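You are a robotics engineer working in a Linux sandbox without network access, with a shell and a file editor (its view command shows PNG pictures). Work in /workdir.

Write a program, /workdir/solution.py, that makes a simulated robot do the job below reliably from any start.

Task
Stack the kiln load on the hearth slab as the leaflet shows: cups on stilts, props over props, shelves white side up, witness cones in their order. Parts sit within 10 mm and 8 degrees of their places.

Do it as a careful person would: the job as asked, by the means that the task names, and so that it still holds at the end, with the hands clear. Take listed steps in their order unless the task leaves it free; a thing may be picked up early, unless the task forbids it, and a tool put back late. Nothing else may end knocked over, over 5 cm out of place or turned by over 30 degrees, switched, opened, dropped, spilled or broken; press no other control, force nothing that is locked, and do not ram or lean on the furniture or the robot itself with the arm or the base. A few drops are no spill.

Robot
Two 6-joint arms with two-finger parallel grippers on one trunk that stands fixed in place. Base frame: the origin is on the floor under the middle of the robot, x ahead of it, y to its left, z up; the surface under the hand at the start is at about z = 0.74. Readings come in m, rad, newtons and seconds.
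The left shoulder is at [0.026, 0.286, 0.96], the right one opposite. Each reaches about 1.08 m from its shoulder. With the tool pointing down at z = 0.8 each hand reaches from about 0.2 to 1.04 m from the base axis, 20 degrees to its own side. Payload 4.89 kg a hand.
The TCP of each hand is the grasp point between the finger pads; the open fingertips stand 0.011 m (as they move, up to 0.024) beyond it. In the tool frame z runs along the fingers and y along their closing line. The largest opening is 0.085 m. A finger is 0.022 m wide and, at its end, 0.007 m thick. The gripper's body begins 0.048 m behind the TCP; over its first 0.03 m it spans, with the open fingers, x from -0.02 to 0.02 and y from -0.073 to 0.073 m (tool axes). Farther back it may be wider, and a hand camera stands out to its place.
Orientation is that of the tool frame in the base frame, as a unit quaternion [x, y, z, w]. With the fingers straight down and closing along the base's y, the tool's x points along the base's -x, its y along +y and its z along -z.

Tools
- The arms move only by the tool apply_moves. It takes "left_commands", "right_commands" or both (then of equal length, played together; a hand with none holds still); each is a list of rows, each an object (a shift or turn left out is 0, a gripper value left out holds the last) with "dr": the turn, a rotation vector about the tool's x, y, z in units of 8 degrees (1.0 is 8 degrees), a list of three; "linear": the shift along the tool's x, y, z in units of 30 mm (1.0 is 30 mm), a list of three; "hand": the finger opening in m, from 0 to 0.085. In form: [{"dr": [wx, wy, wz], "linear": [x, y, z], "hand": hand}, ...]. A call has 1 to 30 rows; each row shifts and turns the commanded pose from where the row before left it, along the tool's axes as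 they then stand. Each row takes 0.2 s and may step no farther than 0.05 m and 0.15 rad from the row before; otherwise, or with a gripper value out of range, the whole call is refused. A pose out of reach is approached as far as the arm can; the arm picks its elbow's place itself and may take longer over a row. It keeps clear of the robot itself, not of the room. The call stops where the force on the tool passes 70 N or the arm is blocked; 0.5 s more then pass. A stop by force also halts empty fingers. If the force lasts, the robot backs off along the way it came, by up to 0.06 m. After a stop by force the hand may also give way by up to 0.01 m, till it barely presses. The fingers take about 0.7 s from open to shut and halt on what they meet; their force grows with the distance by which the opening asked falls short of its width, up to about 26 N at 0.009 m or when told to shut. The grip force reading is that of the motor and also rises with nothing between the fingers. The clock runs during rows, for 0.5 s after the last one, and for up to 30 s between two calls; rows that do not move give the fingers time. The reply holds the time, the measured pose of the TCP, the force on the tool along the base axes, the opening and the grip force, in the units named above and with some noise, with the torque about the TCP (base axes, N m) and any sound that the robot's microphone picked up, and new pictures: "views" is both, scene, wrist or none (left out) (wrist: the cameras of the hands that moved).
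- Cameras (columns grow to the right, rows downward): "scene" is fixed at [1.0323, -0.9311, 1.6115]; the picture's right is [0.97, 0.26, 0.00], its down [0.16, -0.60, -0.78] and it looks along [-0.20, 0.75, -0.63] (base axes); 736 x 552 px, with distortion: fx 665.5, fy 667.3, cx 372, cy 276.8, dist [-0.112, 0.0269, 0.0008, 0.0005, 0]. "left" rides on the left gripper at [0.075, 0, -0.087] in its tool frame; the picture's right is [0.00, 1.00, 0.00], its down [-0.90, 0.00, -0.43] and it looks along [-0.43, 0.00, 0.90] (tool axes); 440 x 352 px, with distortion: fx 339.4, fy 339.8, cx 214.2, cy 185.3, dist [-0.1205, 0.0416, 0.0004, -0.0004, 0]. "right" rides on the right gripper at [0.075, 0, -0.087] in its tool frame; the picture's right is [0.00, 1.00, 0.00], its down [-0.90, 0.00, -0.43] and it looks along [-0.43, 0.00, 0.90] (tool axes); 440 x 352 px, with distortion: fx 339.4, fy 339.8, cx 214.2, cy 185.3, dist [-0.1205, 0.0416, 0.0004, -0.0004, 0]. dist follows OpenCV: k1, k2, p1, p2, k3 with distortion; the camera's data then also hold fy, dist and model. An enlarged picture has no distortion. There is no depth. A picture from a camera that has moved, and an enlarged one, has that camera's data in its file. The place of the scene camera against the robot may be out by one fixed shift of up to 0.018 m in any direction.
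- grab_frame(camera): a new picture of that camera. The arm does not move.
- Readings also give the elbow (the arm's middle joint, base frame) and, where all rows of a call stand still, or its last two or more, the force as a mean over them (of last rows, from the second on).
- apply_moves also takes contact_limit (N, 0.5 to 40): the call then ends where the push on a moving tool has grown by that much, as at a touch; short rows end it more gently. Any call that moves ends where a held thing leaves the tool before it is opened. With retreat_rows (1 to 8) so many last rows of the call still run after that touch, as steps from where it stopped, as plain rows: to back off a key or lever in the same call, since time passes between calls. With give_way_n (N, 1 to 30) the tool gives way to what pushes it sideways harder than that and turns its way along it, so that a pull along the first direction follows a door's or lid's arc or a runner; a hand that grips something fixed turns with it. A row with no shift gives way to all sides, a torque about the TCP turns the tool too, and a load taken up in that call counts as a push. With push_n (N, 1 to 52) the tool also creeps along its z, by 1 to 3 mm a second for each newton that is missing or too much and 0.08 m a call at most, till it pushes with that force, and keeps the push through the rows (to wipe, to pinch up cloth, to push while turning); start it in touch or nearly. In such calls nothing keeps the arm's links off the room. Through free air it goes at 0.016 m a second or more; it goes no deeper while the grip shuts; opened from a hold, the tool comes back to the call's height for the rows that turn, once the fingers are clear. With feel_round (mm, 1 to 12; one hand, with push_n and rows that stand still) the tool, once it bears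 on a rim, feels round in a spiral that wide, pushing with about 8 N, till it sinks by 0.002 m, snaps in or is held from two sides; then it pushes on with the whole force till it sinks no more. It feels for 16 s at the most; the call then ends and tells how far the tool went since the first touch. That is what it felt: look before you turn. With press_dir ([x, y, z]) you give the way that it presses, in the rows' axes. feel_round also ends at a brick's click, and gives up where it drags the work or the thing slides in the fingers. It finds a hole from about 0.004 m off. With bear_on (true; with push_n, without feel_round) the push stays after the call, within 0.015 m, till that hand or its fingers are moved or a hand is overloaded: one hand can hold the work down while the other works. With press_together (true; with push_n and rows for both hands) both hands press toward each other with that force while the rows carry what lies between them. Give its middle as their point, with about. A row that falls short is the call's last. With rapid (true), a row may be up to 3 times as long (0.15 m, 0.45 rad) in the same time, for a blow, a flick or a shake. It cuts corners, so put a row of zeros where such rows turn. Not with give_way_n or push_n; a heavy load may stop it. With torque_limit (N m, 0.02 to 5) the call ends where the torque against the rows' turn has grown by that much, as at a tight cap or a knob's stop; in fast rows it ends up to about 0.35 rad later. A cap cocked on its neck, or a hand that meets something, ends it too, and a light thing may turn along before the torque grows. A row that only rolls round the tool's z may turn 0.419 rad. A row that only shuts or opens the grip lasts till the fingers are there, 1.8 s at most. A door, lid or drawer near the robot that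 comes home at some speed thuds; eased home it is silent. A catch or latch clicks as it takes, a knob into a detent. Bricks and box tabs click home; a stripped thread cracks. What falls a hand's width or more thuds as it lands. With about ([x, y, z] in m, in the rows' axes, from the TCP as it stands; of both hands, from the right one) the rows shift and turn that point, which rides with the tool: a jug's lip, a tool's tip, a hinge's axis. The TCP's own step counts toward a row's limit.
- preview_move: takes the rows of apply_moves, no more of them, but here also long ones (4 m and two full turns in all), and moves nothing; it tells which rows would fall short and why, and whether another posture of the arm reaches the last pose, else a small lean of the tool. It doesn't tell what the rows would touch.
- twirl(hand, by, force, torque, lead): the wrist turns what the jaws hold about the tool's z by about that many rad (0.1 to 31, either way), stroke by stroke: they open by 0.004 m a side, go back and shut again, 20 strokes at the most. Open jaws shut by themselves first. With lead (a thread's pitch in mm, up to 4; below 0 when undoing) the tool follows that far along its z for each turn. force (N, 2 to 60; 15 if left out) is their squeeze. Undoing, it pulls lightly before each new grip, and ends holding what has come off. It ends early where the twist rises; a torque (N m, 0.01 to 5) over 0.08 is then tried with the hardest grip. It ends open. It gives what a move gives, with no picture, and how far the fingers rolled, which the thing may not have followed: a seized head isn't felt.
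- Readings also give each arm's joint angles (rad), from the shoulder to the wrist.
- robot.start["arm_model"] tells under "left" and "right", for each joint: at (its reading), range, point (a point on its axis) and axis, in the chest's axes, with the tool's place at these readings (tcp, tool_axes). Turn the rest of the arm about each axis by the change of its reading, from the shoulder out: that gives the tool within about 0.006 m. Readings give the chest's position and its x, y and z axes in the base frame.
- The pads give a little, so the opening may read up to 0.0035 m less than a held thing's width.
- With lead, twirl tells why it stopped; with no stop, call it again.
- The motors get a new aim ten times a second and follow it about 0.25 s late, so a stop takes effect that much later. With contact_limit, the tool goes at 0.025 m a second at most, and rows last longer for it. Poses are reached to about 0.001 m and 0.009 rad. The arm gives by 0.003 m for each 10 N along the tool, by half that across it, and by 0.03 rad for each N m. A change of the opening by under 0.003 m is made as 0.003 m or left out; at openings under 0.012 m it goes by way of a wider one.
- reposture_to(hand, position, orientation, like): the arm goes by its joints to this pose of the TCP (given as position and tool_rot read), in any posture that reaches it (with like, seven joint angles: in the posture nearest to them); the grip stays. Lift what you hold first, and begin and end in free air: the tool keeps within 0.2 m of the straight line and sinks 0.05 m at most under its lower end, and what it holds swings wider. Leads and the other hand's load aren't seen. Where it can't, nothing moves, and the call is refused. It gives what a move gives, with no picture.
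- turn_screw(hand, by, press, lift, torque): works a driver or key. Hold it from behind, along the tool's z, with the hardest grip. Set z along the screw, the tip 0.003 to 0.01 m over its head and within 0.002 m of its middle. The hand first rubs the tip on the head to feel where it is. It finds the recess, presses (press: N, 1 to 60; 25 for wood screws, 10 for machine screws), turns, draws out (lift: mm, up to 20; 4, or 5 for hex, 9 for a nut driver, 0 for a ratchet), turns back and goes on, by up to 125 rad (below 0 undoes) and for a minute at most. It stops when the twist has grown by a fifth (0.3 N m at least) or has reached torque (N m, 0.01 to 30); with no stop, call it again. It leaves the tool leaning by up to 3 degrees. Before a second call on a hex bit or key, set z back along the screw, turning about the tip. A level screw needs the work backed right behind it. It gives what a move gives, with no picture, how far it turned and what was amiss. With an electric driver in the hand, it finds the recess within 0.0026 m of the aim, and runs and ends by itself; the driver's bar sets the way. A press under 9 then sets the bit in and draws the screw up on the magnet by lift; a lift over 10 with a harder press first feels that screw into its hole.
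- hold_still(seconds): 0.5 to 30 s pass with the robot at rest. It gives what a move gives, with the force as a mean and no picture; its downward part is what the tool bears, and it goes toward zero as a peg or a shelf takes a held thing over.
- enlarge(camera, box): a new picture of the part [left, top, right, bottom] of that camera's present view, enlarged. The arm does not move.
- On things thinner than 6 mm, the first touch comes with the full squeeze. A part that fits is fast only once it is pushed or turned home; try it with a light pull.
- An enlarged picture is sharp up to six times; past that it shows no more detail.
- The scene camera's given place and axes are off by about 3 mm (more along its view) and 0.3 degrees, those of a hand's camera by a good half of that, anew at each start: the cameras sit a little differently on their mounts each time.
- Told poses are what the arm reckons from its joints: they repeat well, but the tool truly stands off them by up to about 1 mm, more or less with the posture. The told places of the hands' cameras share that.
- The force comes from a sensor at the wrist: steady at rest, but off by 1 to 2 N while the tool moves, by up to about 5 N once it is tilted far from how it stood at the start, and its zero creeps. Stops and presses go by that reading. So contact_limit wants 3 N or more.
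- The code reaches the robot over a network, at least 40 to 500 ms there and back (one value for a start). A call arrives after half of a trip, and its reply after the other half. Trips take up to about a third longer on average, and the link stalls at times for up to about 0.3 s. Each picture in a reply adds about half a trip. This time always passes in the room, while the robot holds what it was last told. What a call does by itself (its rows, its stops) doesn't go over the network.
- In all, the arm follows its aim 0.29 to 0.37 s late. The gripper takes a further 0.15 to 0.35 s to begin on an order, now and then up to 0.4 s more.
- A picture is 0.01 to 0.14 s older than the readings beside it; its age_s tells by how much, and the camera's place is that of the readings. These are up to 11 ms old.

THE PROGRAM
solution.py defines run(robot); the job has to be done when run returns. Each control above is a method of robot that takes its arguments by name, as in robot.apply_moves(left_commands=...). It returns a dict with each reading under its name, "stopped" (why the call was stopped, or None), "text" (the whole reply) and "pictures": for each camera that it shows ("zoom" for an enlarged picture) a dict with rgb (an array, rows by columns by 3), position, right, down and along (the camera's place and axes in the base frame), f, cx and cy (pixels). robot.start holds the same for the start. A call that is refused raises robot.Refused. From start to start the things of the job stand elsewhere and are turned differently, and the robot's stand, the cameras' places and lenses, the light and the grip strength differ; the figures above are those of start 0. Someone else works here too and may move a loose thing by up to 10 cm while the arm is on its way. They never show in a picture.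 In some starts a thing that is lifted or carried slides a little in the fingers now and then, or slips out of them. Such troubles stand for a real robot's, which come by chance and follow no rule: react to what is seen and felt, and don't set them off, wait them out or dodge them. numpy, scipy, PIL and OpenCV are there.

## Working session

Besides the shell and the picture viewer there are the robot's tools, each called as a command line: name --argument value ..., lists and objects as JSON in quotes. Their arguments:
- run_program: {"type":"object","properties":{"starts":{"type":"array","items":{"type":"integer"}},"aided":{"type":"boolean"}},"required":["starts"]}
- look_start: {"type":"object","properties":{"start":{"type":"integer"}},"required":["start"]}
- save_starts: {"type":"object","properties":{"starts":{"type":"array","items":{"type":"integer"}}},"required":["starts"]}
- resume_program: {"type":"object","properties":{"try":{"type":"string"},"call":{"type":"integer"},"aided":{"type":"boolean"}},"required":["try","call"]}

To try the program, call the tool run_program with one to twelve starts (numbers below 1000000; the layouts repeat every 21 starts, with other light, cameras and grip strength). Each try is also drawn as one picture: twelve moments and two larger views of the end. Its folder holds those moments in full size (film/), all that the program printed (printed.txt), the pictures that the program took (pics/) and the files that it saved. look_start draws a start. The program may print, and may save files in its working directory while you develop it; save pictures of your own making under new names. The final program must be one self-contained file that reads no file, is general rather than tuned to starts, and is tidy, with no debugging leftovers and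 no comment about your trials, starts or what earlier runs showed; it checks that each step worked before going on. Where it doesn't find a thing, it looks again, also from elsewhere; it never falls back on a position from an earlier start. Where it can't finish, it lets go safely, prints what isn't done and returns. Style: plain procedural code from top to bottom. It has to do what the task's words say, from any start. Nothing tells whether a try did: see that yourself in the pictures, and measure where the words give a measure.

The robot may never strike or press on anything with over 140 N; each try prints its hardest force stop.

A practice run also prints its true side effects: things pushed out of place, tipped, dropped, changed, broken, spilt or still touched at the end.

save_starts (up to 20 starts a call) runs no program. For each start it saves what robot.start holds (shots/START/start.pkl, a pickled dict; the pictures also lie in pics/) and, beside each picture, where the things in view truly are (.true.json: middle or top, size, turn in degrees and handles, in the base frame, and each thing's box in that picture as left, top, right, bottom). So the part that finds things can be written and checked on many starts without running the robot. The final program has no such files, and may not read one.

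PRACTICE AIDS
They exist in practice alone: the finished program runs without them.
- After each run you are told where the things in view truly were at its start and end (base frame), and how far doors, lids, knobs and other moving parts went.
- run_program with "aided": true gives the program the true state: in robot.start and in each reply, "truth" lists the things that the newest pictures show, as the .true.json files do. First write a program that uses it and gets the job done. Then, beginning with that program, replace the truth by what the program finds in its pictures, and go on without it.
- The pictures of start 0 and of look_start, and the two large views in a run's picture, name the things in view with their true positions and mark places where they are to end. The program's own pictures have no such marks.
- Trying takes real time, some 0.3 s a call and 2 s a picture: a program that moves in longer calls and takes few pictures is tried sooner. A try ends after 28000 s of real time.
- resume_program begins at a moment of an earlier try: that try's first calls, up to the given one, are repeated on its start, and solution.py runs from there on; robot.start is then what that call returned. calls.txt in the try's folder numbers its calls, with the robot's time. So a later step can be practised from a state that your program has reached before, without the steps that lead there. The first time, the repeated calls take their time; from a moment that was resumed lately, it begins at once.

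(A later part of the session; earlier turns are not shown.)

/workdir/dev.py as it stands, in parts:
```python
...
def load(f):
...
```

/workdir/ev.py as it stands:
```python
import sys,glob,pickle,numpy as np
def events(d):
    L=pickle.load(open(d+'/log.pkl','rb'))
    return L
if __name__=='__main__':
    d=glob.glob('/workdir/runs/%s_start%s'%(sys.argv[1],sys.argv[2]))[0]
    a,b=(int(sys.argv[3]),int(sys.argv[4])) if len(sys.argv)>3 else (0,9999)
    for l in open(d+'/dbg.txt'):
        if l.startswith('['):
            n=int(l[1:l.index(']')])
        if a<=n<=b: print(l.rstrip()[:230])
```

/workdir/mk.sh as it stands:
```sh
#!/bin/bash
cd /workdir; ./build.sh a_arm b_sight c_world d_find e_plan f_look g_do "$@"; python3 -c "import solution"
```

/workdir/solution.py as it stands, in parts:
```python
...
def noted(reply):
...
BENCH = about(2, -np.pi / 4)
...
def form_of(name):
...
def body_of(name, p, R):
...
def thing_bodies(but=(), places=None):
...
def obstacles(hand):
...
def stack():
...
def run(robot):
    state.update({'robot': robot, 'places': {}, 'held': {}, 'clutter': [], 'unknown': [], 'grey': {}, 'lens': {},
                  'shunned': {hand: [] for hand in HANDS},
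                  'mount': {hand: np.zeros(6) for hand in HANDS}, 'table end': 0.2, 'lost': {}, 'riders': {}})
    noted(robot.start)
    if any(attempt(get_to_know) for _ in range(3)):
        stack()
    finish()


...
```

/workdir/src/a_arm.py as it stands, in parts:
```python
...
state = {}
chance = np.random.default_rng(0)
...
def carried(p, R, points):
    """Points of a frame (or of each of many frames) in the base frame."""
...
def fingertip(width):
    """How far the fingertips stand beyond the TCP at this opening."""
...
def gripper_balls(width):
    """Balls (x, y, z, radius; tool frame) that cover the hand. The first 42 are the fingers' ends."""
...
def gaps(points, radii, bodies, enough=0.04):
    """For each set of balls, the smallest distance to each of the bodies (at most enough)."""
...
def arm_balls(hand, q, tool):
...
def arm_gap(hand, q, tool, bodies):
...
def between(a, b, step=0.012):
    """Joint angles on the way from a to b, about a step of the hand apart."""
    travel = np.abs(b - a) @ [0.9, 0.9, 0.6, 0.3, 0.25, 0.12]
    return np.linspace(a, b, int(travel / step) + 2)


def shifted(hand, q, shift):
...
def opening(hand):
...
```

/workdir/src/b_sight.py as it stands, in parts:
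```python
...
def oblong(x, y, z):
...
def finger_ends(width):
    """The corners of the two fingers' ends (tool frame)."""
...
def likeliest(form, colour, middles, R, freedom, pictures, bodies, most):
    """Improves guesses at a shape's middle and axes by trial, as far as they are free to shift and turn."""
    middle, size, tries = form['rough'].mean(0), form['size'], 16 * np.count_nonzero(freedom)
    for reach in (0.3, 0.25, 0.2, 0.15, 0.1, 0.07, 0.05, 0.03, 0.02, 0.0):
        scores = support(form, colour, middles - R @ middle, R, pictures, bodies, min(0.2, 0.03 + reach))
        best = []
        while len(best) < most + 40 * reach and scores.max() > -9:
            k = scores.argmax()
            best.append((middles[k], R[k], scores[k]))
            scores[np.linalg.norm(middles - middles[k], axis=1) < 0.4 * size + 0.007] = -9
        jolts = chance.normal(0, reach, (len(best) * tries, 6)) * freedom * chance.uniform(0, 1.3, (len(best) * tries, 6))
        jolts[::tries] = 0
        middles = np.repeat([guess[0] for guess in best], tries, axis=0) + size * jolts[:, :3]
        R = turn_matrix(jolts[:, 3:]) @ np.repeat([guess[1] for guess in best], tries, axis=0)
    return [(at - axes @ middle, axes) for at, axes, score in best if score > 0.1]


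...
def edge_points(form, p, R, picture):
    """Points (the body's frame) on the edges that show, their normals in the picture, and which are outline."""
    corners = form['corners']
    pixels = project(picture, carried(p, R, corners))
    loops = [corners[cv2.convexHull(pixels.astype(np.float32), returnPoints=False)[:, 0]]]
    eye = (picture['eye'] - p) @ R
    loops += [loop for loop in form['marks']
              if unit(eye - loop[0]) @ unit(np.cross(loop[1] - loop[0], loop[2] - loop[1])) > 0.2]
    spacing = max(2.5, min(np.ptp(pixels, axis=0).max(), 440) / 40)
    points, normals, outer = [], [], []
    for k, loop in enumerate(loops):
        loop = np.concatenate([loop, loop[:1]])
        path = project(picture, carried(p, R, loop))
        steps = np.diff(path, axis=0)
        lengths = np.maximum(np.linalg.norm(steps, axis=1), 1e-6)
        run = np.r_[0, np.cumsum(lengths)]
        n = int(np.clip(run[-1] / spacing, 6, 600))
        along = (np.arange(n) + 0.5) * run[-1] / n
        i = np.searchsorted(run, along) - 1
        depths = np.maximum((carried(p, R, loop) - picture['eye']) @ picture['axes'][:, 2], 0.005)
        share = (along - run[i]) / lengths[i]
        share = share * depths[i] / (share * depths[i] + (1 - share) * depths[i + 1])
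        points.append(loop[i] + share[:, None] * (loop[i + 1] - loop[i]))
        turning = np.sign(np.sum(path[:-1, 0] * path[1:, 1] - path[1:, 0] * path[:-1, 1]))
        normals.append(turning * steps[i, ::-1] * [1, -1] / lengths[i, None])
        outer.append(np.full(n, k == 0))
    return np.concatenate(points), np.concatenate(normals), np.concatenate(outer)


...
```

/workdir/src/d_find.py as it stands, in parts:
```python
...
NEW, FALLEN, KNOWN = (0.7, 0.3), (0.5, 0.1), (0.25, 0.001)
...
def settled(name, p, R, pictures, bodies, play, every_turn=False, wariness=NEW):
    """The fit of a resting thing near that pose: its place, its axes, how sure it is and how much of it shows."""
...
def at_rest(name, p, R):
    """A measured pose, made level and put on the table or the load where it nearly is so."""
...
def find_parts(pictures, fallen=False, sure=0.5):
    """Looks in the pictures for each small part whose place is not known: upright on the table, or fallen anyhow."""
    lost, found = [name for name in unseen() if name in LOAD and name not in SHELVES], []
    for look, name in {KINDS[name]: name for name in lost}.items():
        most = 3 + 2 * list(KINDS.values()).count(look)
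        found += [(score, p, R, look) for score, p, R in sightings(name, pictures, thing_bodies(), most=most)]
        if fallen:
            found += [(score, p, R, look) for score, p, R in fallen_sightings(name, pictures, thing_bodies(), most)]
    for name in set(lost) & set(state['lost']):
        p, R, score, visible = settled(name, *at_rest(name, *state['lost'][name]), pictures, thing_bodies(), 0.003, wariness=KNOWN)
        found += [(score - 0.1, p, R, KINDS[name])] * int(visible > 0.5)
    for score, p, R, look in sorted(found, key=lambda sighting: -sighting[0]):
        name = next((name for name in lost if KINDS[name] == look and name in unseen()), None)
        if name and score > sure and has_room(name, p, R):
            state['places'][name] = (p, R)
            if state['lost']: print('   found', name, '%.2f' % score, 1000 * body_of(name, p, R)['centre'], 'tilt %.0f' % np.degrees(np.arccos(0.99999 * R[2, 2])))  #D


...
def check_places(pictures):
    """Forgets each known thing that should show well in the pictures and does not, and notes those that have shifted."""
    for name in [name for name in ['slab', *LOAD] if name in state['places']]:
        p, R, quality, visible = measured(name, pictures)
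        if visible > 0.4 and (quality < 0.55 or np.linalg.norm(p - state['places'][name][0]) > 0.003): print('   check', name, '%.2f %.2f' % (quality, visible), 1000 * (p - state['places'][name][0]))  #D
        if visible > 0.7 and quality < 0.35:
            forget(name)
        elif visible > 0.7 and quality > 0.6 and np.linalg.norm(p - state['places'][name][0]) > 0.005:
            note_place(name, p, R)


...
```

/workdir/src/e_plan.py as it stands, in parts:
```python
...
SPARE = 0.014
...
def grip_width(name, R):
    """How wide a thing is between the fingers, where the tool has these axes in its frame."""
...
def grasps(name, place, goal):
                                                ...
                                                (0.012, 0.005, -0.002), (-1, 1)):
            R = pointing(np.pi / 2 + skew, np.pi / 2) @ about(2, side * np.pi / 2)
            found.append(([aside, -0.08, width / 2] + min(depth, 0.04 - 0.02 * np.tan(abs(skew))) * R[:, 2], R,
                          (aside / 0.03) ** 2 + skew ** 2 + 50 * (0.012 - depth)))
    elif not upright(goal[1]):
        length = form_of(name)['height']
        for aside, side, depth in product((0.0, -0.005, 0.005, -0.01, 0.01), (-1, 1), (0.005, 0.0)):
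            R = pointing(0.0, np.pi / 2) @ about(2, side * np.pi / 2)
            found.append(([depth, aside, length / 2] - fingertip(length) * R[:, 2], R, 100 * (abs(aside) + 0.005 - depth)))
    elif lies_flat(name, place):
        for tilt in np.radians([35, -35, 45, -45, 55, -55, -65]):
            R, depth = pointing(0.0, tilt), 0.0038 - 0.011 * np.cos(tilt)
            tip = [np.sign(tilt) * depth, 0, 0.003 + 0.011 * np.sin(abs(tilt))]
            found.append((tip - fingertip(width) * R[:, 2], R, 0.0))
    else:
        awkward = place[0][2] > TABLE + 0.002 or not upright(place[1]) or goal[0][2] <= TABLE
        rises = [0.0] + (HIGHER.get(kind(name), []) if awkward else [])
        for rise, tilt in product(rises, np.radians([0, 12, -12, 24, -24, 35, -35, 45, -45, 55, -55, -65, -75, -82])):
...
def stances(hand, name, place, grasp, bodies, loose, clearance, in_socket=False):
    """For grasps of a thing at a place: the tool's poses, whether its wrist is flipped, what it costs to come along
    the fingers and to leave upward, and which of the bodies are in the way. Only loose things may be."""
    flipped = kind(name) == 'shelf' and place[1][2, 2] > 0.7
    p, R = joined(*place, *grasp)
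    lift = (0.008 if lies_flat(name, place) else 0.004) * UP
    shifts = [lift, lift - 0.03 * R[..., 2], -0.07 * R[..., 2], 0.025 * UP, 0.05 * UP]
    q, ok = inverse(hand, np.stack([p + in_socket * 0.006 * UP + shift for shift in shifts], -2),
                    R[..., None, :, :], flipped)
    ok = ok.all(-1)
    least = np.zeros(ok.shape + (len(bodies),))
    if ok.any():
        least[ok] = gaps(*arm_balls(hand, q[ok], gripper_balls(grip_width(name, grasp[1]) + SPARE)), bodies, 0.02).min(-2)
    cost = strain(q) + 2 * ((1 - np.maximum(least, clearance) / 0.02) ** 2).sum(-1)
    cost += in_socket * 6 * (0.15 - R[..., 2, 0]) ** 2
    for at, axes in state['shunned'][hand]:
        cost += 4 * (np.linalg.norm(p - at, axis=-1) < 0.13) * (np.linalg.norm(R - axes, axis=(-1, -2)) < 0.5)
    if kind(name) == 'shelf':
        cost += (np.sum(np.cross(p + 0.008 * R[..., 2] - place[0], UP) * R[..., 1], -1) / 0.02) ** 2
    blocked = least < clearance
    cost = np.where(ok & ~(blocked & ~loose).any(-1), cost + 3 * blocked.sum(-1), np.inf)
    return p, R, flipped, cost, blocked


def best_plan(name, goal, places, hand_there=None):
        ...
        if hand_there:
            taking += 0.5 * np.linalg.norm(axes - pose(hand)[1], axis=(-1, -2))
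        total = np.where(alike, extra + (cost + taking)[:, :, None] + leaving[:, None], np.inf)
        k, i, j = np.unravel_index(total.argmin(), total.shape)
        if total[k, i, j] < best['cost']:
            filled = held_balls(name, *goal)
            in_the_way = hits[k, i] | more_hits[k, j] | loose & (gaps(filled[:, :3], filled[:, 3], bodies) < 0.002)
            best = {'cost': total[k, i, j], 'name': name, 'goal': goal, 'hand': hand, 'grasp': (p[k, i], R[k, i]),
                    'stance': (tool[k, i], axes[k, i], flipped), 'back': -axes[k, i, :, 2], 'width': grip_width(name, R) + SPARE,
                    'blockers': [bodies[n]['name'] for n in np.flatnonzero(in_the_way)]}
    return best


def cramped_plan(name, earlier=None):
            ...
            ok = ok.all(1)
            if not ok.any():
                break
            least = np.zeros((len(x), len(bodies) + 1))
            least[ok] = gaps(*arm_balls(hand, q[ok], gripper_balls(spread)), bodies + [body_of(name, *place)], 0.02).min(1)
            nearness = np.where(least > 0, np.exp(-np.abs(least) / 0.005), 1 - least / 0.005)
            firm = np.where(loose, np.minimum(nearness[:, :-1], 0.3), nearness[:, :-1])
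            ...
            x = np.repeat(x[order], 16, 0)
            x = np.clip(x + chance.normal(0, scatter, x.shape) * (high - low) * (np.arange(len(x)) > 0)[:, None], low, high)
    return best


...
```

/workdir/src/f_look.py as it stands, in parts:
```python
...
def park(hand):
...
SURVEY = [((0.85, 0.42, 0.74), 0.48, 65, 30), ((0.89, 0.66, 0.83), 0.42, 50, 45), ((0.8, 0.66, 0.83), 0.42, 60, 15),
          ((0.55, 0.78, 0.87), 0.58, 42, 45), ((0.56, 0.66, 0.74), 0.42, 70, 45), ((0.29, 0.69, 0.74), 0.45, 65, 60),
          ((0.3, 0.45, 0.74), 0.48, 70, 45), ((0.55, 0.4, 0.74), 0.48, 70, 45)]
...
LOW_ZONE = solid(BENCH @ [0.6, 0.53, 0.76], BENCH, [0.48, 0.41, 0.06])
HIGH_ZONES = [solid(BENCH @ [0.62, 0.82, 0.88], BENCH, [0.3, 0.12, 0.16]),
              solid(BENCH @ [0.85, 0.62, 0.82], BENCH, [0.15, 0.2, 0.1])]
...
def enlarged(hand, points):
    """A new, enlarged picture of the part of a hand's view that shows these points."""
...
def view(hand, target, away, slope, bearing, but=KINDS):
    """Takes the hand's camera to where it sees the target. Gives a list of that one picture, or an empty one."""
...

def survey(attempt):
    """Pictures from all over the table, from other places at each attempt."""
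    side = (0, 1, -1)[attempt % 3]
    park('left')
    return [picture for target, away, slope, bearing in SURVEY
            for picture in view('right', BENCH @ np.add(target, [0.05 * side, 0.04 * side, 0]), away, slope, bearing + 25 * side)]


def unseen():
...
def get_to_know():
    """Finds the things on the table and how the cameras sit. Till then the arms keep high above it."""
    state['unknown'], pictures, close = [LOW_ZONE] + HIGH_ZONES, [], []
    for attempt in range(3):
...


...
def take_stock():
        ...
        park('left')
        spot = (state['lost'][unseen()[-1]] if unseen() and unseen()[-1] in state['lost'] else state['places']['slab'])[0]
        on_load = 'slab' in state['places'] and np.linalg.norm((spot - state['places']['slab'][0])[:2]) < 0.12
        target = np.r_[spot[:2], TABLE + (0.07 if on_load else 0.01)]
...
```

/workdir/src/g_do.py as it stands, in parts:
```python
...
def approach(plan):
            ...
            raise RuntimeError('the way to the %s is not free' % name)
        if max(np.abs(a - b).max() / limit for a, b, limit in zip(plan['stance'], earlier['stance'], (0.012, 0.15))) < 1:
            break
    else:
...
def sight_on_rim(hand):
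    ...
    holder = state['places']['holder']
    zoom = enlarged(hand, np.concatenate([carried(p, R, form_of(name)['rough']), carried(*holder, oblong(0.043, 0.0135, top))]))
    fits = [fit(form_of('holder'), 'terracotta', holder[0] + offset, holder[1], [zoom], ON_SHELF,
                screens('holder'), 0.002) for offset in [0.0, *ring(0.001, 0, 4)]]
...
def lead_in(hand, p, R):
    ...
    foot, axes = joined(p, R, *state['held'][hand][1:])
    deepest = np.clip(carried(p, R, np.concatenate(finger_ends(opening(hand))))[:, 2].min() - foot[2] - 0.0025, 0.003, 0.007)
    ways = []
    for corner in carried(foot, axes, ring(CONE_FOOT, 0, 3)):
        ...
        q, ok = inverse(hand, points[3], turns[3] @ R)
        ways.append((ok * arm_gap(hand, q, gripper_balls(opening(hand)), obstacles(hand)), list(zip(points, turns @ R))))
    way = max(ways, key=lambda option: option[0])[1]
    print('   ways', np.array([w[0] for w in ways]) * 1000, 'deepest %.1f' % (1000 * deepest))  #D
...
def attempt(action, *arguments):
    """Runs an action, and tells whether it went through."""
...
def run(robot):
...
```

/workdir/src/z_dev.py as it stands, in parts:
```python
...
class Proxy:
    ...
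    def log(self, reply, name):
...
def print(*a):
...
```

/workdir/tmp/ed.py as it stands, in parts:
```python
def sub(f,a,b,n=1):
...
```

View /workdir/runs/044_start174/film.png

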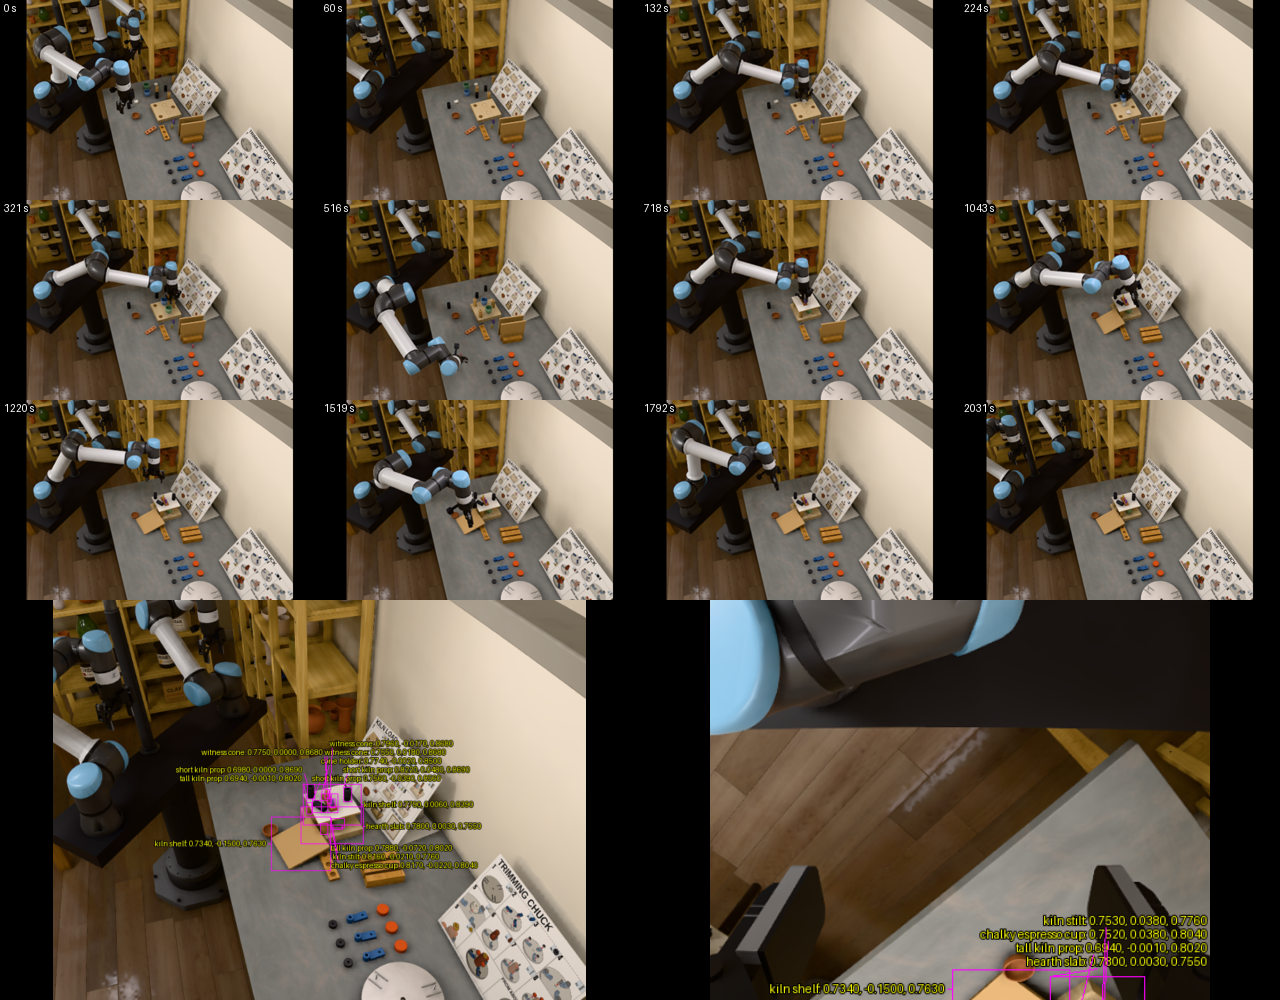

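View /workdir/runs/044_start167/pics/128_right.png

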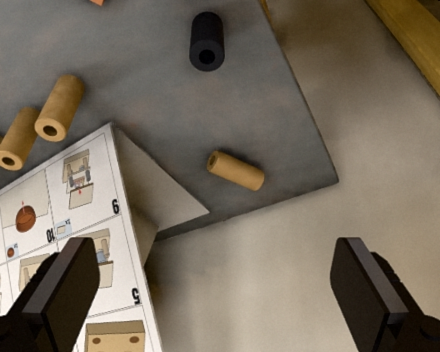

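```bash
cd /workdir && python3 - <<'E'
import pickle,numpy as np
from scipy.spatial.transform import Rotation
np.set_printoptions(precision=3,suppress=True,linewidth=200)
L=pickle.load(open('runs/044_start174/log.pkl','rb'))
for n in range(307,316):
    r=L[n]
    if 'right_position' in r:
        R=Rotation.from_quat(r['right_tool_rot']).as_matrix()
        print(n,r['call'],r['t'],np.array(r['right_position']),R[:,2],R[:,1],r['right_opening'],r['right_force'],r['right_grip_force'])
        print('    ',[(t['centre'],t['tilt']) for t in r.get('truth',[]) if 'shelf' in t['name']])
print(L[313]['text'][:900])
E
grep -n "^31[0-4]" runs/044_start174/calls.txt | cut -c1-200; cat runs/044_start174/printed.txt | cut -c1-400
```

```text
307 apply_moves 928.0 [ 0.806 -0.099  1.064] [-0.041  0.169 -0.985] [-0.965 -0.261 -0.005] 0.085 [0.2, 0.6, 2.0] 0.0
     [([0.779, 0.004, 0.839], 0), ([1.047, -0.147, 0.826], 90)]
308 apply_moves 935.5 [ 1.007 -0.178  0.95 ] [ 0.51   0.387 -0.768] [-0.607  0.794 -0.003] 0.023 [0.1, -1.5, 1.4] 0.1
     [([0.779, 0.004, 0.839], 0), ([1.047, -0.147, 0.826], 90)]
309 apply_moves 937.8 [ 1.018 -0.17   0.936] [ 0.51   0.387 -0.768] [-0.607  0.794 -0.003] 0.023 [0.1, -1.4, 1.6] 0.0
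     [([0.779, 0.004, 0.839], 0), ([1.047, -0.147, 0.826], 90)]
310 apply_moves 940.8 [ 1.043 -0.15   0.896] [ 0.505  0.393 -0.769] [-0.608  0.794  0.006] 0.023 [0.3, -1.1, 1.8] 0.1
     [([0.779, 0.004, 0.839], 0), ([1.047, -0.147, 0.826], 90)]
311 apply_moves 943.2 [ 1.043 -0.15   0.896] [ 0.507  0.391 -0.768] [-0.608  0.794  0.004] 0.0094 [0.5, -1.0, 1.7] 20.9
     [([0.779, 0.004, 0.839], 0), ([1.047, -0.147, 0.826], 90)]
312 apply_moves 945.4 [ 1.043 -0.151  0.956] [ 0.51   0.394 -0.765] [-0.607  0.795  0.005] 0.009 [0.8, -1.7, -2.6] 20.6
     [([0.779, 0.004, 0.839], 0), ([1.048, -0.146, 0.855], 90)]
313 apply_moves 954.4 [ 0.767 -0.096  1.105] [-0.304  0.714 -0.63 ] [-0.611  0.361  0.704] 0.0 [1.8, 0.5, 2.9] 15.8
     [([0.779, 0.006, 0.839], 0), ([0.734, -0.15, 0.763], 167)]
314 apply_moves 957.0 [ 0.642 -0.154  1.064] [ 0.126  0.123 -0.984] [-0.707  0.707 -0.002] 0.085 [0.6, 0.2, 1.4] 0.0
     [([0.779, 0.006, 0.839], 0), ([0.734, -0.15, 0.763], 167)]
315 apply_moves 960.2 [ 0.625 -0.026  1.063] [ 0.146 -0.093 -0.985] [ 0.499  0.867 -0.007] 0.085 [-0.6, -0.1, 1.4] 0.1
     [([0.779, 0.006, 0.839], 0), ([0.734, -0.15, 0.763], 167)]
t: 954.4
left_position: [0.1315, 0.2578, 1.1599]
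left_tool_rot: [0.003, 1.0, 0.001, 0.001]
left_force: [0.6, -0.8, 0.0]
left_ft_torque: [0.11, 0.08, -0.04]
left_opening: 0.085
left_grip_force: 0.1
left_joint angles: [0.304, -0.901, 0.0, 2.002, 1.101, 1.573, 0.298]
left_elbow: [-0.2601, 0.5129, 1.2239]
right_position: [0.7675, -0.0963, 1.1046]
right_tool_rot: [-0.367, 0.825, 0.43, 0.007]
right_force: [1.8, 0.5, 2.9]
right_ft_torque: [-0.34, -0.02, 0.17]
right_opening: 0.0
right_grip_force: 15.8
right_joint angles: [0.021, 0.796, 0.0, 0.668, 1.035, 0.766, -1.002]
right_elbow: [0.363, -0.4059, 1.257]
right joints allow a turn about the tool's z of: [4.014, -1.92]
chest position: [0.0001, -0.0, 0.96]
chest axes: [[1.0, 0.0, -0.0001], [0.0, 1.0, 0.0001], [0.0001, -0.0001, 1.0]]
stopped in row 17 (right hand): the held thing left the tool; the commanded pose is now the measured one
310:310 940.8 s apply_moves
311:311 943.2 s apply_moves
312:312 945.4 s apply_moves
313:313 954.4 s apply_moves
314:314 957.0 s apply_moves
[267] Trouble: the second short prop is not where it was
[313] Trouble: a move was stopped: stopped in row 17 (right hand): the held thing left the tool; the commanded
[336] Trouble: the second shelf was not found
[359] Trouble: the second shelf was not found
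[521] Not done: purple cone, third short prop, second shelf, dish
```

```bash
cd /workdir && python3 - <<'E'
import pickle,numpy as np,glob,os
from scipy.spatial.transform import Rotation
np.set_printoptions(precision=3,suppress=True,linewidth=200)
n_runs=0
for d in sorted(glob.glob('runs/0[2-4]*')):
    f=d+'/log.pkl'
    if not os.path.exists(f): continue
    try: L=pickle.load(open(f,'rb'))
    except Exception as e: continue
    if len(L)>60: n_runs+=1
    tg=None
    for n,r in enumerate(L):
        held=r.get('state',{}).get('held',{})
        if 'right_position' not in r: continue
        if not held: tg=r['t']; zg={h:r[h+'_position'] for h in('left','right')}
        if r.get('stopped') and 'left the tool' in r['stopped'] and held:
            h=list(held)[0]
            print(d[5:],n,held[h][0],'dt %.1f'%(r['t']-tg),'moved',np.array(r[h+'_position'])-zg[h],r['stopped'][:20],'thud' if 'thud' in r['text'] else '')
print(n_runs)
E
```

```text
031_start42 107 third tall prop dt 6.2 moved [ 0.237 -0.315  0.152] stopped in row 19 (r 
031_start44 128 first shelf dt 2.0 moved [ 0.    -0.001  0.055] stopped in row 7 (ri 
033_start68 87 third tall prop dt 4.5 moved [-0.102 -0.127  0.05 ] stopped in row 10 (r 
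038_start94 28 first stilt dt 3.0 moved [ 0.002 -0.002  0.08 ] stopped in row 5 (ri 
039_start113 28 first stilt dt 6.7 moved [0.291 0.089 0.056] stopped in row 24 (r 
039_start119 76 first tall prop dt 3.7 moved [0.054 0.001 0.058] stopped in row 5 (ri 
039_start123 207 second short prop dt 4.0 moved [ 0.068 -0.034  0.115] stopped in row 6 (ri 
042_start130 88 second tall prop dt 3.6 moved [ 0.046 -0.137  0.089] stopped in row 8 (ri 
042_start145 216 first short prop dt 3.3 moved [ 0.034 -0.022  0.074] stopped in row 5 (ri 
042_start146 124 first shelf dt 1.9 moved [-0.    -0.001  0.047] stopped in row 5 (ri 
043_start139 121 first shelf dt 1.8 moved [0.    0.001 0.049] stopped in row 6 (ri 
044_start150 163 first shelf dt 1.5 moved [0.   0.   0.05] stopped in row 6 (ri 
044_start155 55 blue cup dt 3.4 moved [0.097 0.022 0.065] stopped in row 8 (ri 
044_start155 76 green cup dt 3.3 moved [0.121 0.004 0.06 ] stopped in row 6 (ri 
044_start174 313 second shelf dt 11.2 moved [-0.276  0.054  0.209] stopped in row 17 (r 
72
```

```bash
cd /workdir && for d in runs/04[1-4]*; do echo "$(basename $d) holder:$(grep -c '^\[[0-9]*\] holder ' $d/dbg.txt) aside:$(grep -c 'aside' $d/dbg.txt) moves:$(grep -c ' tilt [0-9]* ' $d/dbg.txt) trouble:$(grep Trouble $d/dbg.txt | grep -vc TEST) $(tail -2 $d/dbg.txt | tr '\n' ' ' | cut -c1-70)"; done; ls tmp | head -80
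```

```text
041_start119 holder:0 aside:0 moves:0 trouble:0 [134] Not done: first stilt, second stilt, blue cup, green cup, first 
042_start126 holder:1 aside:0 moves:17 trouble:0 [265] The load is stacked. [266] cpu 124.0 
042_start127 holder:1 aside:0 moves:17 trouble:0 [263] The load is stacked. [264] cpu 119.9 
042_start128 holder:1 aside:1 moves:18 trouble:0 [278] The load is stacked. [279] cpu 136.5 
042_start129 holder:1 aside:0 moves:17 trouble:0 [264] The load is stacked. [265] cpu 114.0 
042_start130 holder:1 aside:1 moves:19 trouble:1 [298] The load is stacked. [299] cpu 154.9 
042_start131 holder:1 aside:3 moves:20 trouble:0 [298] The load is stacked. [299] cpu 161.8 
042_start132 holder:2 aside:1 moves:15 trouble:12 [447] Not done: holder, yellow cone, pink cone, purple cone, first sho
042_start133 holder:1 aside:0 moves:17 trouble:0 [261] The load is stacked. [262] cpu 142.9 
042_start134 holder:1 aside:0 moves:17 trouble:0 [266] The load is stacked. [267] cpu 120.1 
042_start144 holder:3 aside:0 moves:19 trouble:2 [272] The load is stacked. [273] cpu 129.6 
042_start145 holder:1 aside:1 moves:19 trouble:1 [291] The load is stacked. [292] cpu 155.9 
042_start146 holder:1 aside:1 moves:21 trouble:3 [296] The load is stacked. [297] cpu 150.5 
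043_start135 holder:1 aside:0 moves:18 trouble:0 [285] The load is stacked. [286] cpu 94.1 
043_start136 holder:1 aside:0 moves:21 trouble:0 [310] The load is stacked. [311] cpu 131.3 
043_start137 holder:1 aside:2 moves:20 trouble:8 [302] Not done: second short prop, third short prop, second shelf, dis
043_start138 holder:1 aside:0 moves:17 trouble:0 [271] The load is stacked. [272] cpu 85.1 
043_start139 holder:1 aside:0 moves:19 trouble:1 [280] The load is stacked. [281] cpu 117.6 
043_start140 holder:5 aside:1 moves:26 trouble:3 [419] The load is stacked. [420] cpu 182.0 
043_start141 holder:1 aside:0 moves:18 trouble:0 [276] The load is stacked. [277] cpu 133.2 
043_start142 holder:2 aside:3 moves:22 trouble:1 [326] The load is stacked. [327] cpu 135.5 
043_start143 holder:1 aside:0 moves:19 trouble:0 [285] The load is stacked. [286] cpu 117.4 
043_start149 holder:1 aside:2 moves:22 trouble:2 [313] The load is stacked. [314] cpu 143.0 
043_start151 holder:1 aside:1 moves:22 trouble:0 [338] The load is stacked. [339] cpu 153.6 
043_start153 holder:0 aside:0 moves:8 trouble:7 [182] Not done: third tall prop, first shelf, holder, yellow cone, pin
044_start147 holder:1 aside:0 moves:18 trouble:0 [280] The load is stacked. [281] cpu 102.0 
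044_start148 holder:1 aside:0 moves:20 trouble:2 [292] The load is stacked. [293] cpu 112.3 
044_start150 holder:1 aside:0 moves:23 trouble:2 [331] The load is stacked. [332] cpu 177.7 
044_start152 holder:1 aside:2 moves:21 trouble:0 [328] The load is stacked. [329] cpu 174.0 
044_start154 holder:1 aside:0 moves:23 trouble:0 [343] The load is stacked. [344] cpu 155.8 
044_start155 holder:1 aside:0 moves:20 trouble:2 [300] The load is stacked. [301] cpu 118.9 
044_start158 holder:1 aside:0 moves:20 trouble:0 [302] The load is stacked. [303] cpu 118.1 
044_start161 holder:2 aside:1 moves:23 trouble:1 [333] The load is stacked. [334] cpu 151.4 
044_start165 holder:1 aside:0 moves:19 trouble:0 [284] The load is stacked. [285] cpu 106.6 
044_start166 holder:1 aside:3 moves:24 trouble:0 [356] The load is stacked. [357] cpu 187.0 
044_start167 holder:0 aside:1 moves:5 trouble:7 [99] Not done: first tall prop, second tall prop, third tall prop, fir
044_start174 holder:2 aside:1 moves:23 trouble:11 [521] Not done: purple cone, third short prop, second shelf, dish [522
O.pkl
a.png
b_sight_old.py
c1.py
col.py
ed.py
held.pkl
m.png
m2.png
m3.png
o.png
ov.py
ov0.png
ov12.png
ov16.png
ov20.png
ov4.png
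ov8.png
p1.py
p2.py
sol_t1.py
src_0310
src_033
t.py
t1.out
t1.py
t2.py
t3.py
t4.py
t5.py
t7.py
t8.py
t9.py
v.png
v1.py
v2.py
v3.py
v4.py
v5.py
v6.py
v7.py
world0.pkl
world1.pkl
world10.pkl
world11.pkl
world12.pkl
world13.pkl
world14.pkl
world15.pkl
world16.pkl
world17.pkl
world18.pkl
world19.pkl
world2.pkl
world20.pkl
world3.pkl
world4.pkl
world5.pkl
world6.pkl
world7.pkl
world8.pkl
world9.pkl
```

```bash
cd /workdir && cat > final.sh <<'E'
#!/bin/bash
# the finished program: all parts, without the lines that are only for development
cd /workdir; cat src/head.py src/a_arm.py src/b_sight.py src/c_world.py src/d_find.py src/e_plan.py src/f_look.py src/g_do.py | grep -v '#D$' > solution.py; python3 -c "import solution"
E
chmod +x final.sh; cat > src/head.py <<'E'
"""Stacks the kiln load on the hearth slab.

The hands' cameras survey the table. Each thing is found by its colour and measured by fitting its shape to the
edges in the pictures. The parts then go on in the leaflet's order. Each is measured again before it is taken, in the
fingers, and after it has been let go; one that has moved, slid or fallen is looked for and set again.
"""
E
./final.sh; awk 'length>120 {print FILENAME": "FNR": "length}' solution.py; wc solution.py; cat tmp/ed.py; python3 - <<'E'
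import ast,re
s=open('/workdir/solution.py').read(); t=ast.parse(s)
names=[n.name for n in t.body if isinstance(n,ast.FunctionDef)]+[x.id for n in t.body if isinstance(n,ast.Assign) for tg in n.targets for x in ast.walk(tg) if isinstance(x,ast.Name) and isinstance(x.ctx,ast.Store)]
for n in names:
    c=len(re.findall(r'\b'+n+r'\b',s))
    if c<2: print('unused',n)
# unused locals / args
for f in ast.walk(t):
    if isinstance(f,ast.FunctionDef):
        st={x.id for x in ast.walk(f) if isinstance(x,ast.Name) and isinstance(x.ctx,ast.Store)}|{a.arg for a in f.args.args}
        ld={x.id for x in ast.walk(f) if isinstance(x,ast.Name) and isinstance(x.ctx,ast.Load)}
        if st-ld-{'_'}: print(f.name,st-ld-{'_'})
        sh=st&set(names)
        if sh: print('  shadows',f.name,sh)
E
```

```text
solution.py: 605: 122
solution.py: 1001: 131
solution.py: 1050: 121
solution.py: 1203: 123
solution.py: 1270: 122
solution.py: 1310: 129
solution.py: 1340: 123
solution.py: 1353: 124
solution.py: 1564: 130
solution.py: 1617: 122
solution.py: 1731: 121
solution.py: 1829: 128
solution.py: 1849: 125
solution.py: 1856: 121
 2024 13084 99179 solution.py
def sub(f,a,b,n=1):
    f='/workdir/src/'+f; s=open(f).read(); assert s.count(a)>=1,(f,a); open(f,'w').write(s.replace(a,b) if n==0 else s.replace(a,b,n))
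def fun(f,name,new):
    import re
    f='/workdir/src/'+f; s=open(f).read(); a=s.index('def %s('%name); m=re.search(r'\n\n\n(?=\S)',s[a:]); b=a+m.start()+1 if m else len(s)
    open(f,'w').write(s[:a]+new.strip('\n')+'\n'+s[b:])
  shadows between {'travel'}
  shadows edge_points {'run'}
  shadows survey {'attempt'}
  shadows get_to_know {'attempt'}
  shadows take_stock {'attempt'}
```

```bash
cd /workdir && python3 - <<'E'
exec(open('tmp/ed.py').read())
sub('a_arm.py','''    travel = np.abs(b - a) @ [0.9, 0.9, 0.6, 0.3, 0.25, 0.12]
    return np.linspace(a, b, int(travel / step) + 2)''','''    length = np.abs(b - a) @ [0.9, 0.9, 0.6, 0.3, 0.25, 0.12]
    return np.linspace(a, b, int(length / step) + 2)''')
sub('b_sight.py','''        run = np.r_[0, np.cumsum(lengths)]
        n = int(np.clip(run[-1] / spacing, 6, 600))
        along = (np.arange(n) + 0.5) * run[-1] / n
        i = np.searchsorted(run, along) - 1
''','''        covered = np.r_[0, np.cumsum(lengths)]
        n = int(np.clip(covered[-1] / spacing, 6, 600))
        along = (np.arange(n) + 0.5) * covered[-1] / n
        i = np.searchsorted(covered, along) - 1
''')
sub('b_sight.py','(along - run[i])','(along - covered[i])')
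sub('b_sight.py','''        jolts = chance.normal(0, reach, (len(best) * tries, 6)) * freedom * chance.uniform(0, 1.3, (len(best) * tries, 6))
''','''        count = len(best) * tries
        jolts = chance.normal(0, reach, (count, 6)) * freedom * chance.uniform(0, 1.3, (count, 6))
''')
sub('d_find.py','''        p, R, score, visible = settled(name, *at_rest(name, *state['lost'][name]), pictures, thing_bodies(), 0.003, wariness=KNOWN)
''','''        p, R = at_rest(name, *state['lost'][name])
        p, R, score, visible = settled(name, p, R, pictures, thing_bodies(), 0.003, wariness=KNOWN)
''')
sub('d_find.py','''"""Forgets each known thing that should show well in the pictures and does not, and notes those that have shifted."""''','''"""Forgets each thing that should show well in the pictures and does not, and notes those that have shifted."""''')
sub('e_plan.py','''            found.append(([depth, aside, length / 2] - fingertip(length) * R[:, 2], R, 100 * (abs(aside) + 0.005 - depth)))
''','''            tip = np.array([depth, aside, length / 2])
            found.append((tip - fingertip(length) * R[:, 2], R, 100 * (abs(aside) + 0.005 - depth)))
''')
sub('e_plan.py','''        least[ok] = gaps(*arm_balls(hand, q[ok], gripper_balls(grip_width(name, grasp[1]) + SPARE)), bodies, 0.02).min(-2)
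''','''        tool = gripper_balls(grip_width(name, grasp[1]) + SPARE)
        least[ok] = gaps(*arm_balls(hand, q[ok], tool), bodies, 0.02).min(-2)
''')
sub('e_plan.py','''                    'stance': (tool[k, i], axes[k, i], flipped), 'back': -axes[k, i, :, 2], 'width': grip_width(name, R) + SPARE,
''','''                    'stance': (tool[k, i], axes[k, i], flipped), 'back': -axes[k, i, :, 2],
                    'width': grip_width(name, R) + SPARE,
''')
sub('e_plan.py','''            least[ok] = gaps(*arm_balls(hand, q[ok], gripper_balls(spread)), bodies + [body_of(name, *place)], 0.02).min(1)
''','''            balls = arm_balls(hand, q[ok], gripper_balls(spread))
            least[ok] = gaps(*balls, bodies + [body_of(name, *place)], 0.02).min(1)
''')
sub('e_plan.py','''            x = np.clip(x + chance.normal(0, scatter, x.shape) * (high - low) * (np.arange(len(x)) > 0)[:, None], low, high)
''','''            x[1:] = np.clip(x[1:] + chance.normal(0, scatter, x[1:].shape) * (high - low), low, high)
''')
sub('f_look.py','''def survey(attempt):
    """Pictures from all over the table, from other places at each attempt."""
    side = (0, 1, -1)[attempt % 3]
    park('left')
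    return [picture for target, away, slope, bearing in SURVEY
            for picture in view('right', BENCH @ np.add(target, [0.05 * side, 0.04 * side, 0]), away, slope, bearing + 25 * side)]
''','''def survey(round_):
    """Pictures from all over the table, from other places in each round."""
    side, pictures = (0, 1, -1)[round_ % 3], []
    park('left')
    for target, away, slope, bearing in SURVEY:
        target = BENCH @ np.add(target, [0.05 * side, 0.04 * side, 0])
        pictures += view('right', target, away, slope, bearing + 25 * side)
    return pictures
''')
s=open('src/f_look.py').read()
import re
s=re.sub(r'\battempt\b','round_',s)
s=s.replace("state['unknown'], pictures, close = [LOW_ZONE] + HIGH_ZONES, [], []","state['unknown'], pictures = [LOW_ZONE] + HIGH_ZONES, []")
s=s.replace("""        spot = (state['lost'][unseen()[-1]] if unseen() and unseen()[-1] in state['lost'] else state['places']['slab'])[0]
""","""        traces = [state['lost'][name][0] for name in unseen() if name in state['lost']]
        spot = traces[-1] if traces else state['places']['slab'][0]
""")
open('src/f_look.py','w').write(s)
sub('g_do.py','''        if max(np.abs(a - b).max() / limit for a, b, limit in zip(plan['stance'], earlier['stance'], (0.012, 0.15))) < 1:
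''','''        if all(np.abs(a - b).max() < limit for a, b, limit in zip(plan['stance'], earlier['stance'], (0.012, 0.15))):
''')
sub('g_do.py','''    zoom = enlarged(hand, np.concatenate([carried(p, R, form_of(name)['rough']), carried(*holder, oblong(0.043, 0.0135, top))]))
''','''    zoom = enlarged(hand, np.r_[carried(p, R, form_of(name)['rough']), carried(*holder, oblong(0.043, 0.0135, top))])
''')
sub('g_do.py','''    deepest = np.clip(carried(p, R, np.concatenate(finger_ends(opening(hand))))[:, 2].min() - foot[2] - 0.0025, 0.003, 0.007)
''','''    fingers = carried(p, R, np.concatenate(finger_ends(opening(hand))))
    deepest = np.clip(fingers[:, 2].min() - foot[2] - 0.0025, 0.003, 0.007)
''')
sub('g_do.py','''        ways.append((ok * arm_gap(hand, q, gripper_balls(opening(hand)), obstacles(hand)), list(zip(points, turns @ R))))
''','''        gap = ok * arm_gap(hand, q, gripper_balls(opening(hand)), obstacles(hand))
        ways.append((gap, list(zip(points, turns @ R))))
''')
E
./final.sh; awk 'length>120 {print FILENAME": "FNR": "$0}' solution.py; grep -n "round_" src/f_look.py
```

```text
134:def survey(round_):
136:    side, pictures = (0, 1, -1)[round_ % 3], []
155:    for round_ in range(3):
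156:        pictures += survey(round_)
172:    for round_ in (1, 2, 3):
174:        if not unseen() or round_ == 3:
176:        pictures += survey(round_)
191:    for round_ in range(4):
198:        if round_ < 2:
199:            new = [picture for bearing in ((45, -25, 115), (170, 80, 10, -80))[round_]
200:                   for picture in view('right', target, 0.38 - 0.06 * round_, 58 + 8 * round_, bearing)]
202:            new = survey(round_ + 1)
212:        find_parts(pictures, True, 0.57 - 0.04 * round_)
213:        print('   looked', round_, unseen())  #D
```

```bash
cd /workdir && python3 ev.py 042 126 95 165 | cut -c1-120
```

```text
[95]   again 0.82 [-0.8 -0.5  0. ]
[97]   grip 24.5 41.8 [-0.2  0.4 -0.8]
[99]   held 0.77 False [0.7 0.4 1.6] [ 0.1  1.5 -0. ] open 24.0
[102]   down 0.3 [0.4 0.6] [-0.8 -0.4  0. ]
[104]   look 0.75 [-0.7  0.1  0. ] [ 0.  0. -0.]
[104]   off [-1.1 -0.1  0. ] 59.8
[107]    looked 0 []
[107] first shelf right 3.7 tilt 60
[108]   look 0.74 [ 2.8  2.2 -1.5] [ 0.2  0.3 -0.4]
[109]   again 0.95 [ 4.9  4.9 -0.2]
[111]   grip 8.9 43.1 [-0.3 -0.  -0.3]
[117]   held 0.88 False [ 1.2  0.4 -2.2] [-0.3 -0.2 -0.8] open 9.1
[120]   down 1.5 [ 0.2 -0.1] [-5.1 -0.9 -3.4]
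[123]   look 0.79 [-0.8  0.8  0.2] [-0.3 -0.2  0.2]
[123]   off [-0.8  0.   0.2] 90.1
[123] holder right 1.3 tilt 12
[128]   look 0.85 [0.1 1.5 0. ] [ 0.   0.  -0.4]
[129]   again 0.88 [-0.2  0.6  0. ]
[131]   grip 26.9 35.6 [ 0.  -0.4 -0.6]
[134]   held 0.86 False [0.1 0.3 0.2] [-0.  -0.8 -0.1] open 26.9
[137]   down 0.3 [ 0.1 -0.1] [-1.3 -1.   0.7]
[140]   look 0.90 [-0.1  0.8  0. ] [-0.  -0.   0.4]
[140]   off [-0.5  0.5  0. ] 0.0
[140] yellow cone right 1.5 tilt 12
[142]   look 0.95 [-0.8  0.2 -0. ] [-0.  -0.   4.3]
[143]   again 0.89 [-0.2  0.2 -0. ]
[145]   grip 13.9 36.8 [-0.  -0.4 -0.1]
[147]   held 0.77 False [-0.4 -0.3 -0.1] [-0.  -0.5  0. ] open 13.9
[150]    level 0.3
[151]    rim 0.90 0.77 holder [-0.4 -1.   0.1] cone [-0.9 -0.9 -0.2] to go [-0.7 -3.6  0. ] [ 0.9 -0.3  1.8]
[151]    ways [2.3 3.3 5.3] deepest 4.2
[152]    start [ 0.2 -0.3 -0.1]
[153]    end 16 [-0.  -0.2  0.7] [-0.4  0.6 -0.6]
[156]   look 0.86 [1.5 1.  0. ] [-0. -0. -0.]
[157]   look 0.77 [-1.2 -0.6  0. ] [-0.  -0.  -0.7]
[157]   off [0.4 0.1 0. ] 119.5
[157] pink cone right 2.4 tilt 0
[159]   look 0.84 [0.5 0.6 0. ] [-0.   0.  -2.6]
[160]   again 0.78 [0.2 0.  0. ]
[162]   grip 13.9 40.5 [-0.4  0.1  0.5]
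[164]   held 0.75 False [ 0.3  0.5 -0.1] [ 0.1  0.2 -0. ] open 13.9
```

```bash
cd /workdir && ./res.sh 042_start126 117 && python3 - <<'E'
s=open('solution.py').read()
s=s.replace("            noted(robot.start)\n            stack()\n","            noted(robot.start)\n")
open('solution.py','w').write(s)
E
grep -n "noted(robot.start)" -A2 solution.py
```

```text
/workdir/runs/042_start126 ['right'] 19
2045:    noted(robot.start)
2046-    if any(attempt(get_to_know) for _ in range(3)):
2047-        stack()
--
2108:            noted(robot.start)
2109-            finish()
2110-        else:
```

resume_program --try "042_start126" --call 117 --aided true

```text
start 126: the program ran to its end; ended at 426 s after 8 calls; force stops 0; side effects: none; picture: runs/045_start126/film.png
truly, at the start (base frame, m): hearth slab middle [0.806, 0.039, 0.755], turned -46.0 degrees; tall kiln prop middle [0.677, 0.266, 0.772], turned 133.0 degrees; short kiln prop middle [0.731, 0.203, 0.765], turned 157.0 degrees; tall kiln prop middle [0.745, 0.379, 0.772], turned 122.0 degrees; short kiln prop middle [0.671, 0.178, 0.765], turned 41.0 degrees; tall kiln prop middle [0.566, 0.27, 0.772], turned 167.0 degrees; short kiln prop middle [0.673, -0.029, 0.765], turned 67.0 degrees; kiln stilt middle [0.627, 0.126, 0.746], turned -160.0 degrees; chalky espresso cup middle [0.648, 0.346, 0.761], turned 104.0 degrees; kiln stilt middle [0.539, 0.092, 0.746], turned 114.0 degrees; chalky espresso cup middle [0.744, -0.095, 0.761], turned -66.0 degrees; kiln shelf middle [0.994, -0.11, 0.826], turned 135.0 degrees; kiln shelf middle [1.028, -0.144, 0.826], turned 135.0 degrees; cone holder middle [0.572, -0.092, 0.746], turned 107.0 degrees; witness cone middle [0.936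, -0.315, 0.76], turned 172.0 degrees; witness cone middle [0.832, -0.219, 0.76], turned -96.0 degrees
truly, at the end (base frame, m): hearth slab middle [0.806, 0.039, 0.755], turned -46.0 degrees; tall kiln prop middle [0.721, 0.041, 0.802], turned 133.0 degrees; short kiln prop middle [0.731, 0.203, 0.765], turned 157.0 degrees; short kiln prop middle [0.671, 0.178, 0.765], turned 41.0 degrees; tall kiln prop middle [0.802, -0.045, 0.802], turned 172.0 degrees; short kiln prop middle [0.673, -0.029, 0.765], turned 67.0 degrees; kiln stilt middle [0.781, 0.075, 0.776], turned -169.0 degrees; chalky espresso cup middle [0.781, 0.075, 0.804], turned 103.0 degrees; kiln stilt middle [0.84, 0.012, 0.776], turned -167.0 degrees; chalky espresso cup middle [0.84, 0.013, 0.804], turned -70.0 degrees; kiln shelf middle [0.804, 0.042, 0.839], turned -136.0 degrees; kiln shelf middle [1.028, -0.144, 0.826], turned -42.0 degrees; cone holder middle [0.572, -0.092, 0.746], turned 107.0 degrees; witness cone middle [0.936, -0.315, 0.76], turned 172.0 degrees; witness cone middle [0.832, -0.219, 0.76], turned -96.0 degrees; witness cone middle [0.899, -0.148, 0.76], turned -175.0 degrees
[0] Trouble: there is no room to put the first shelf down
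[0] Trouble: the right arm has no free way
[7] Not done: first shelf, holder, yellow cone, pink cone, purple cone, first short prop, second short prop, third short prop, second shelf, dish
```

```bash
cd /workdir && ./final.sh && grep -c "#D\|traceback\|pickle" solution.py
```

```text
0
```

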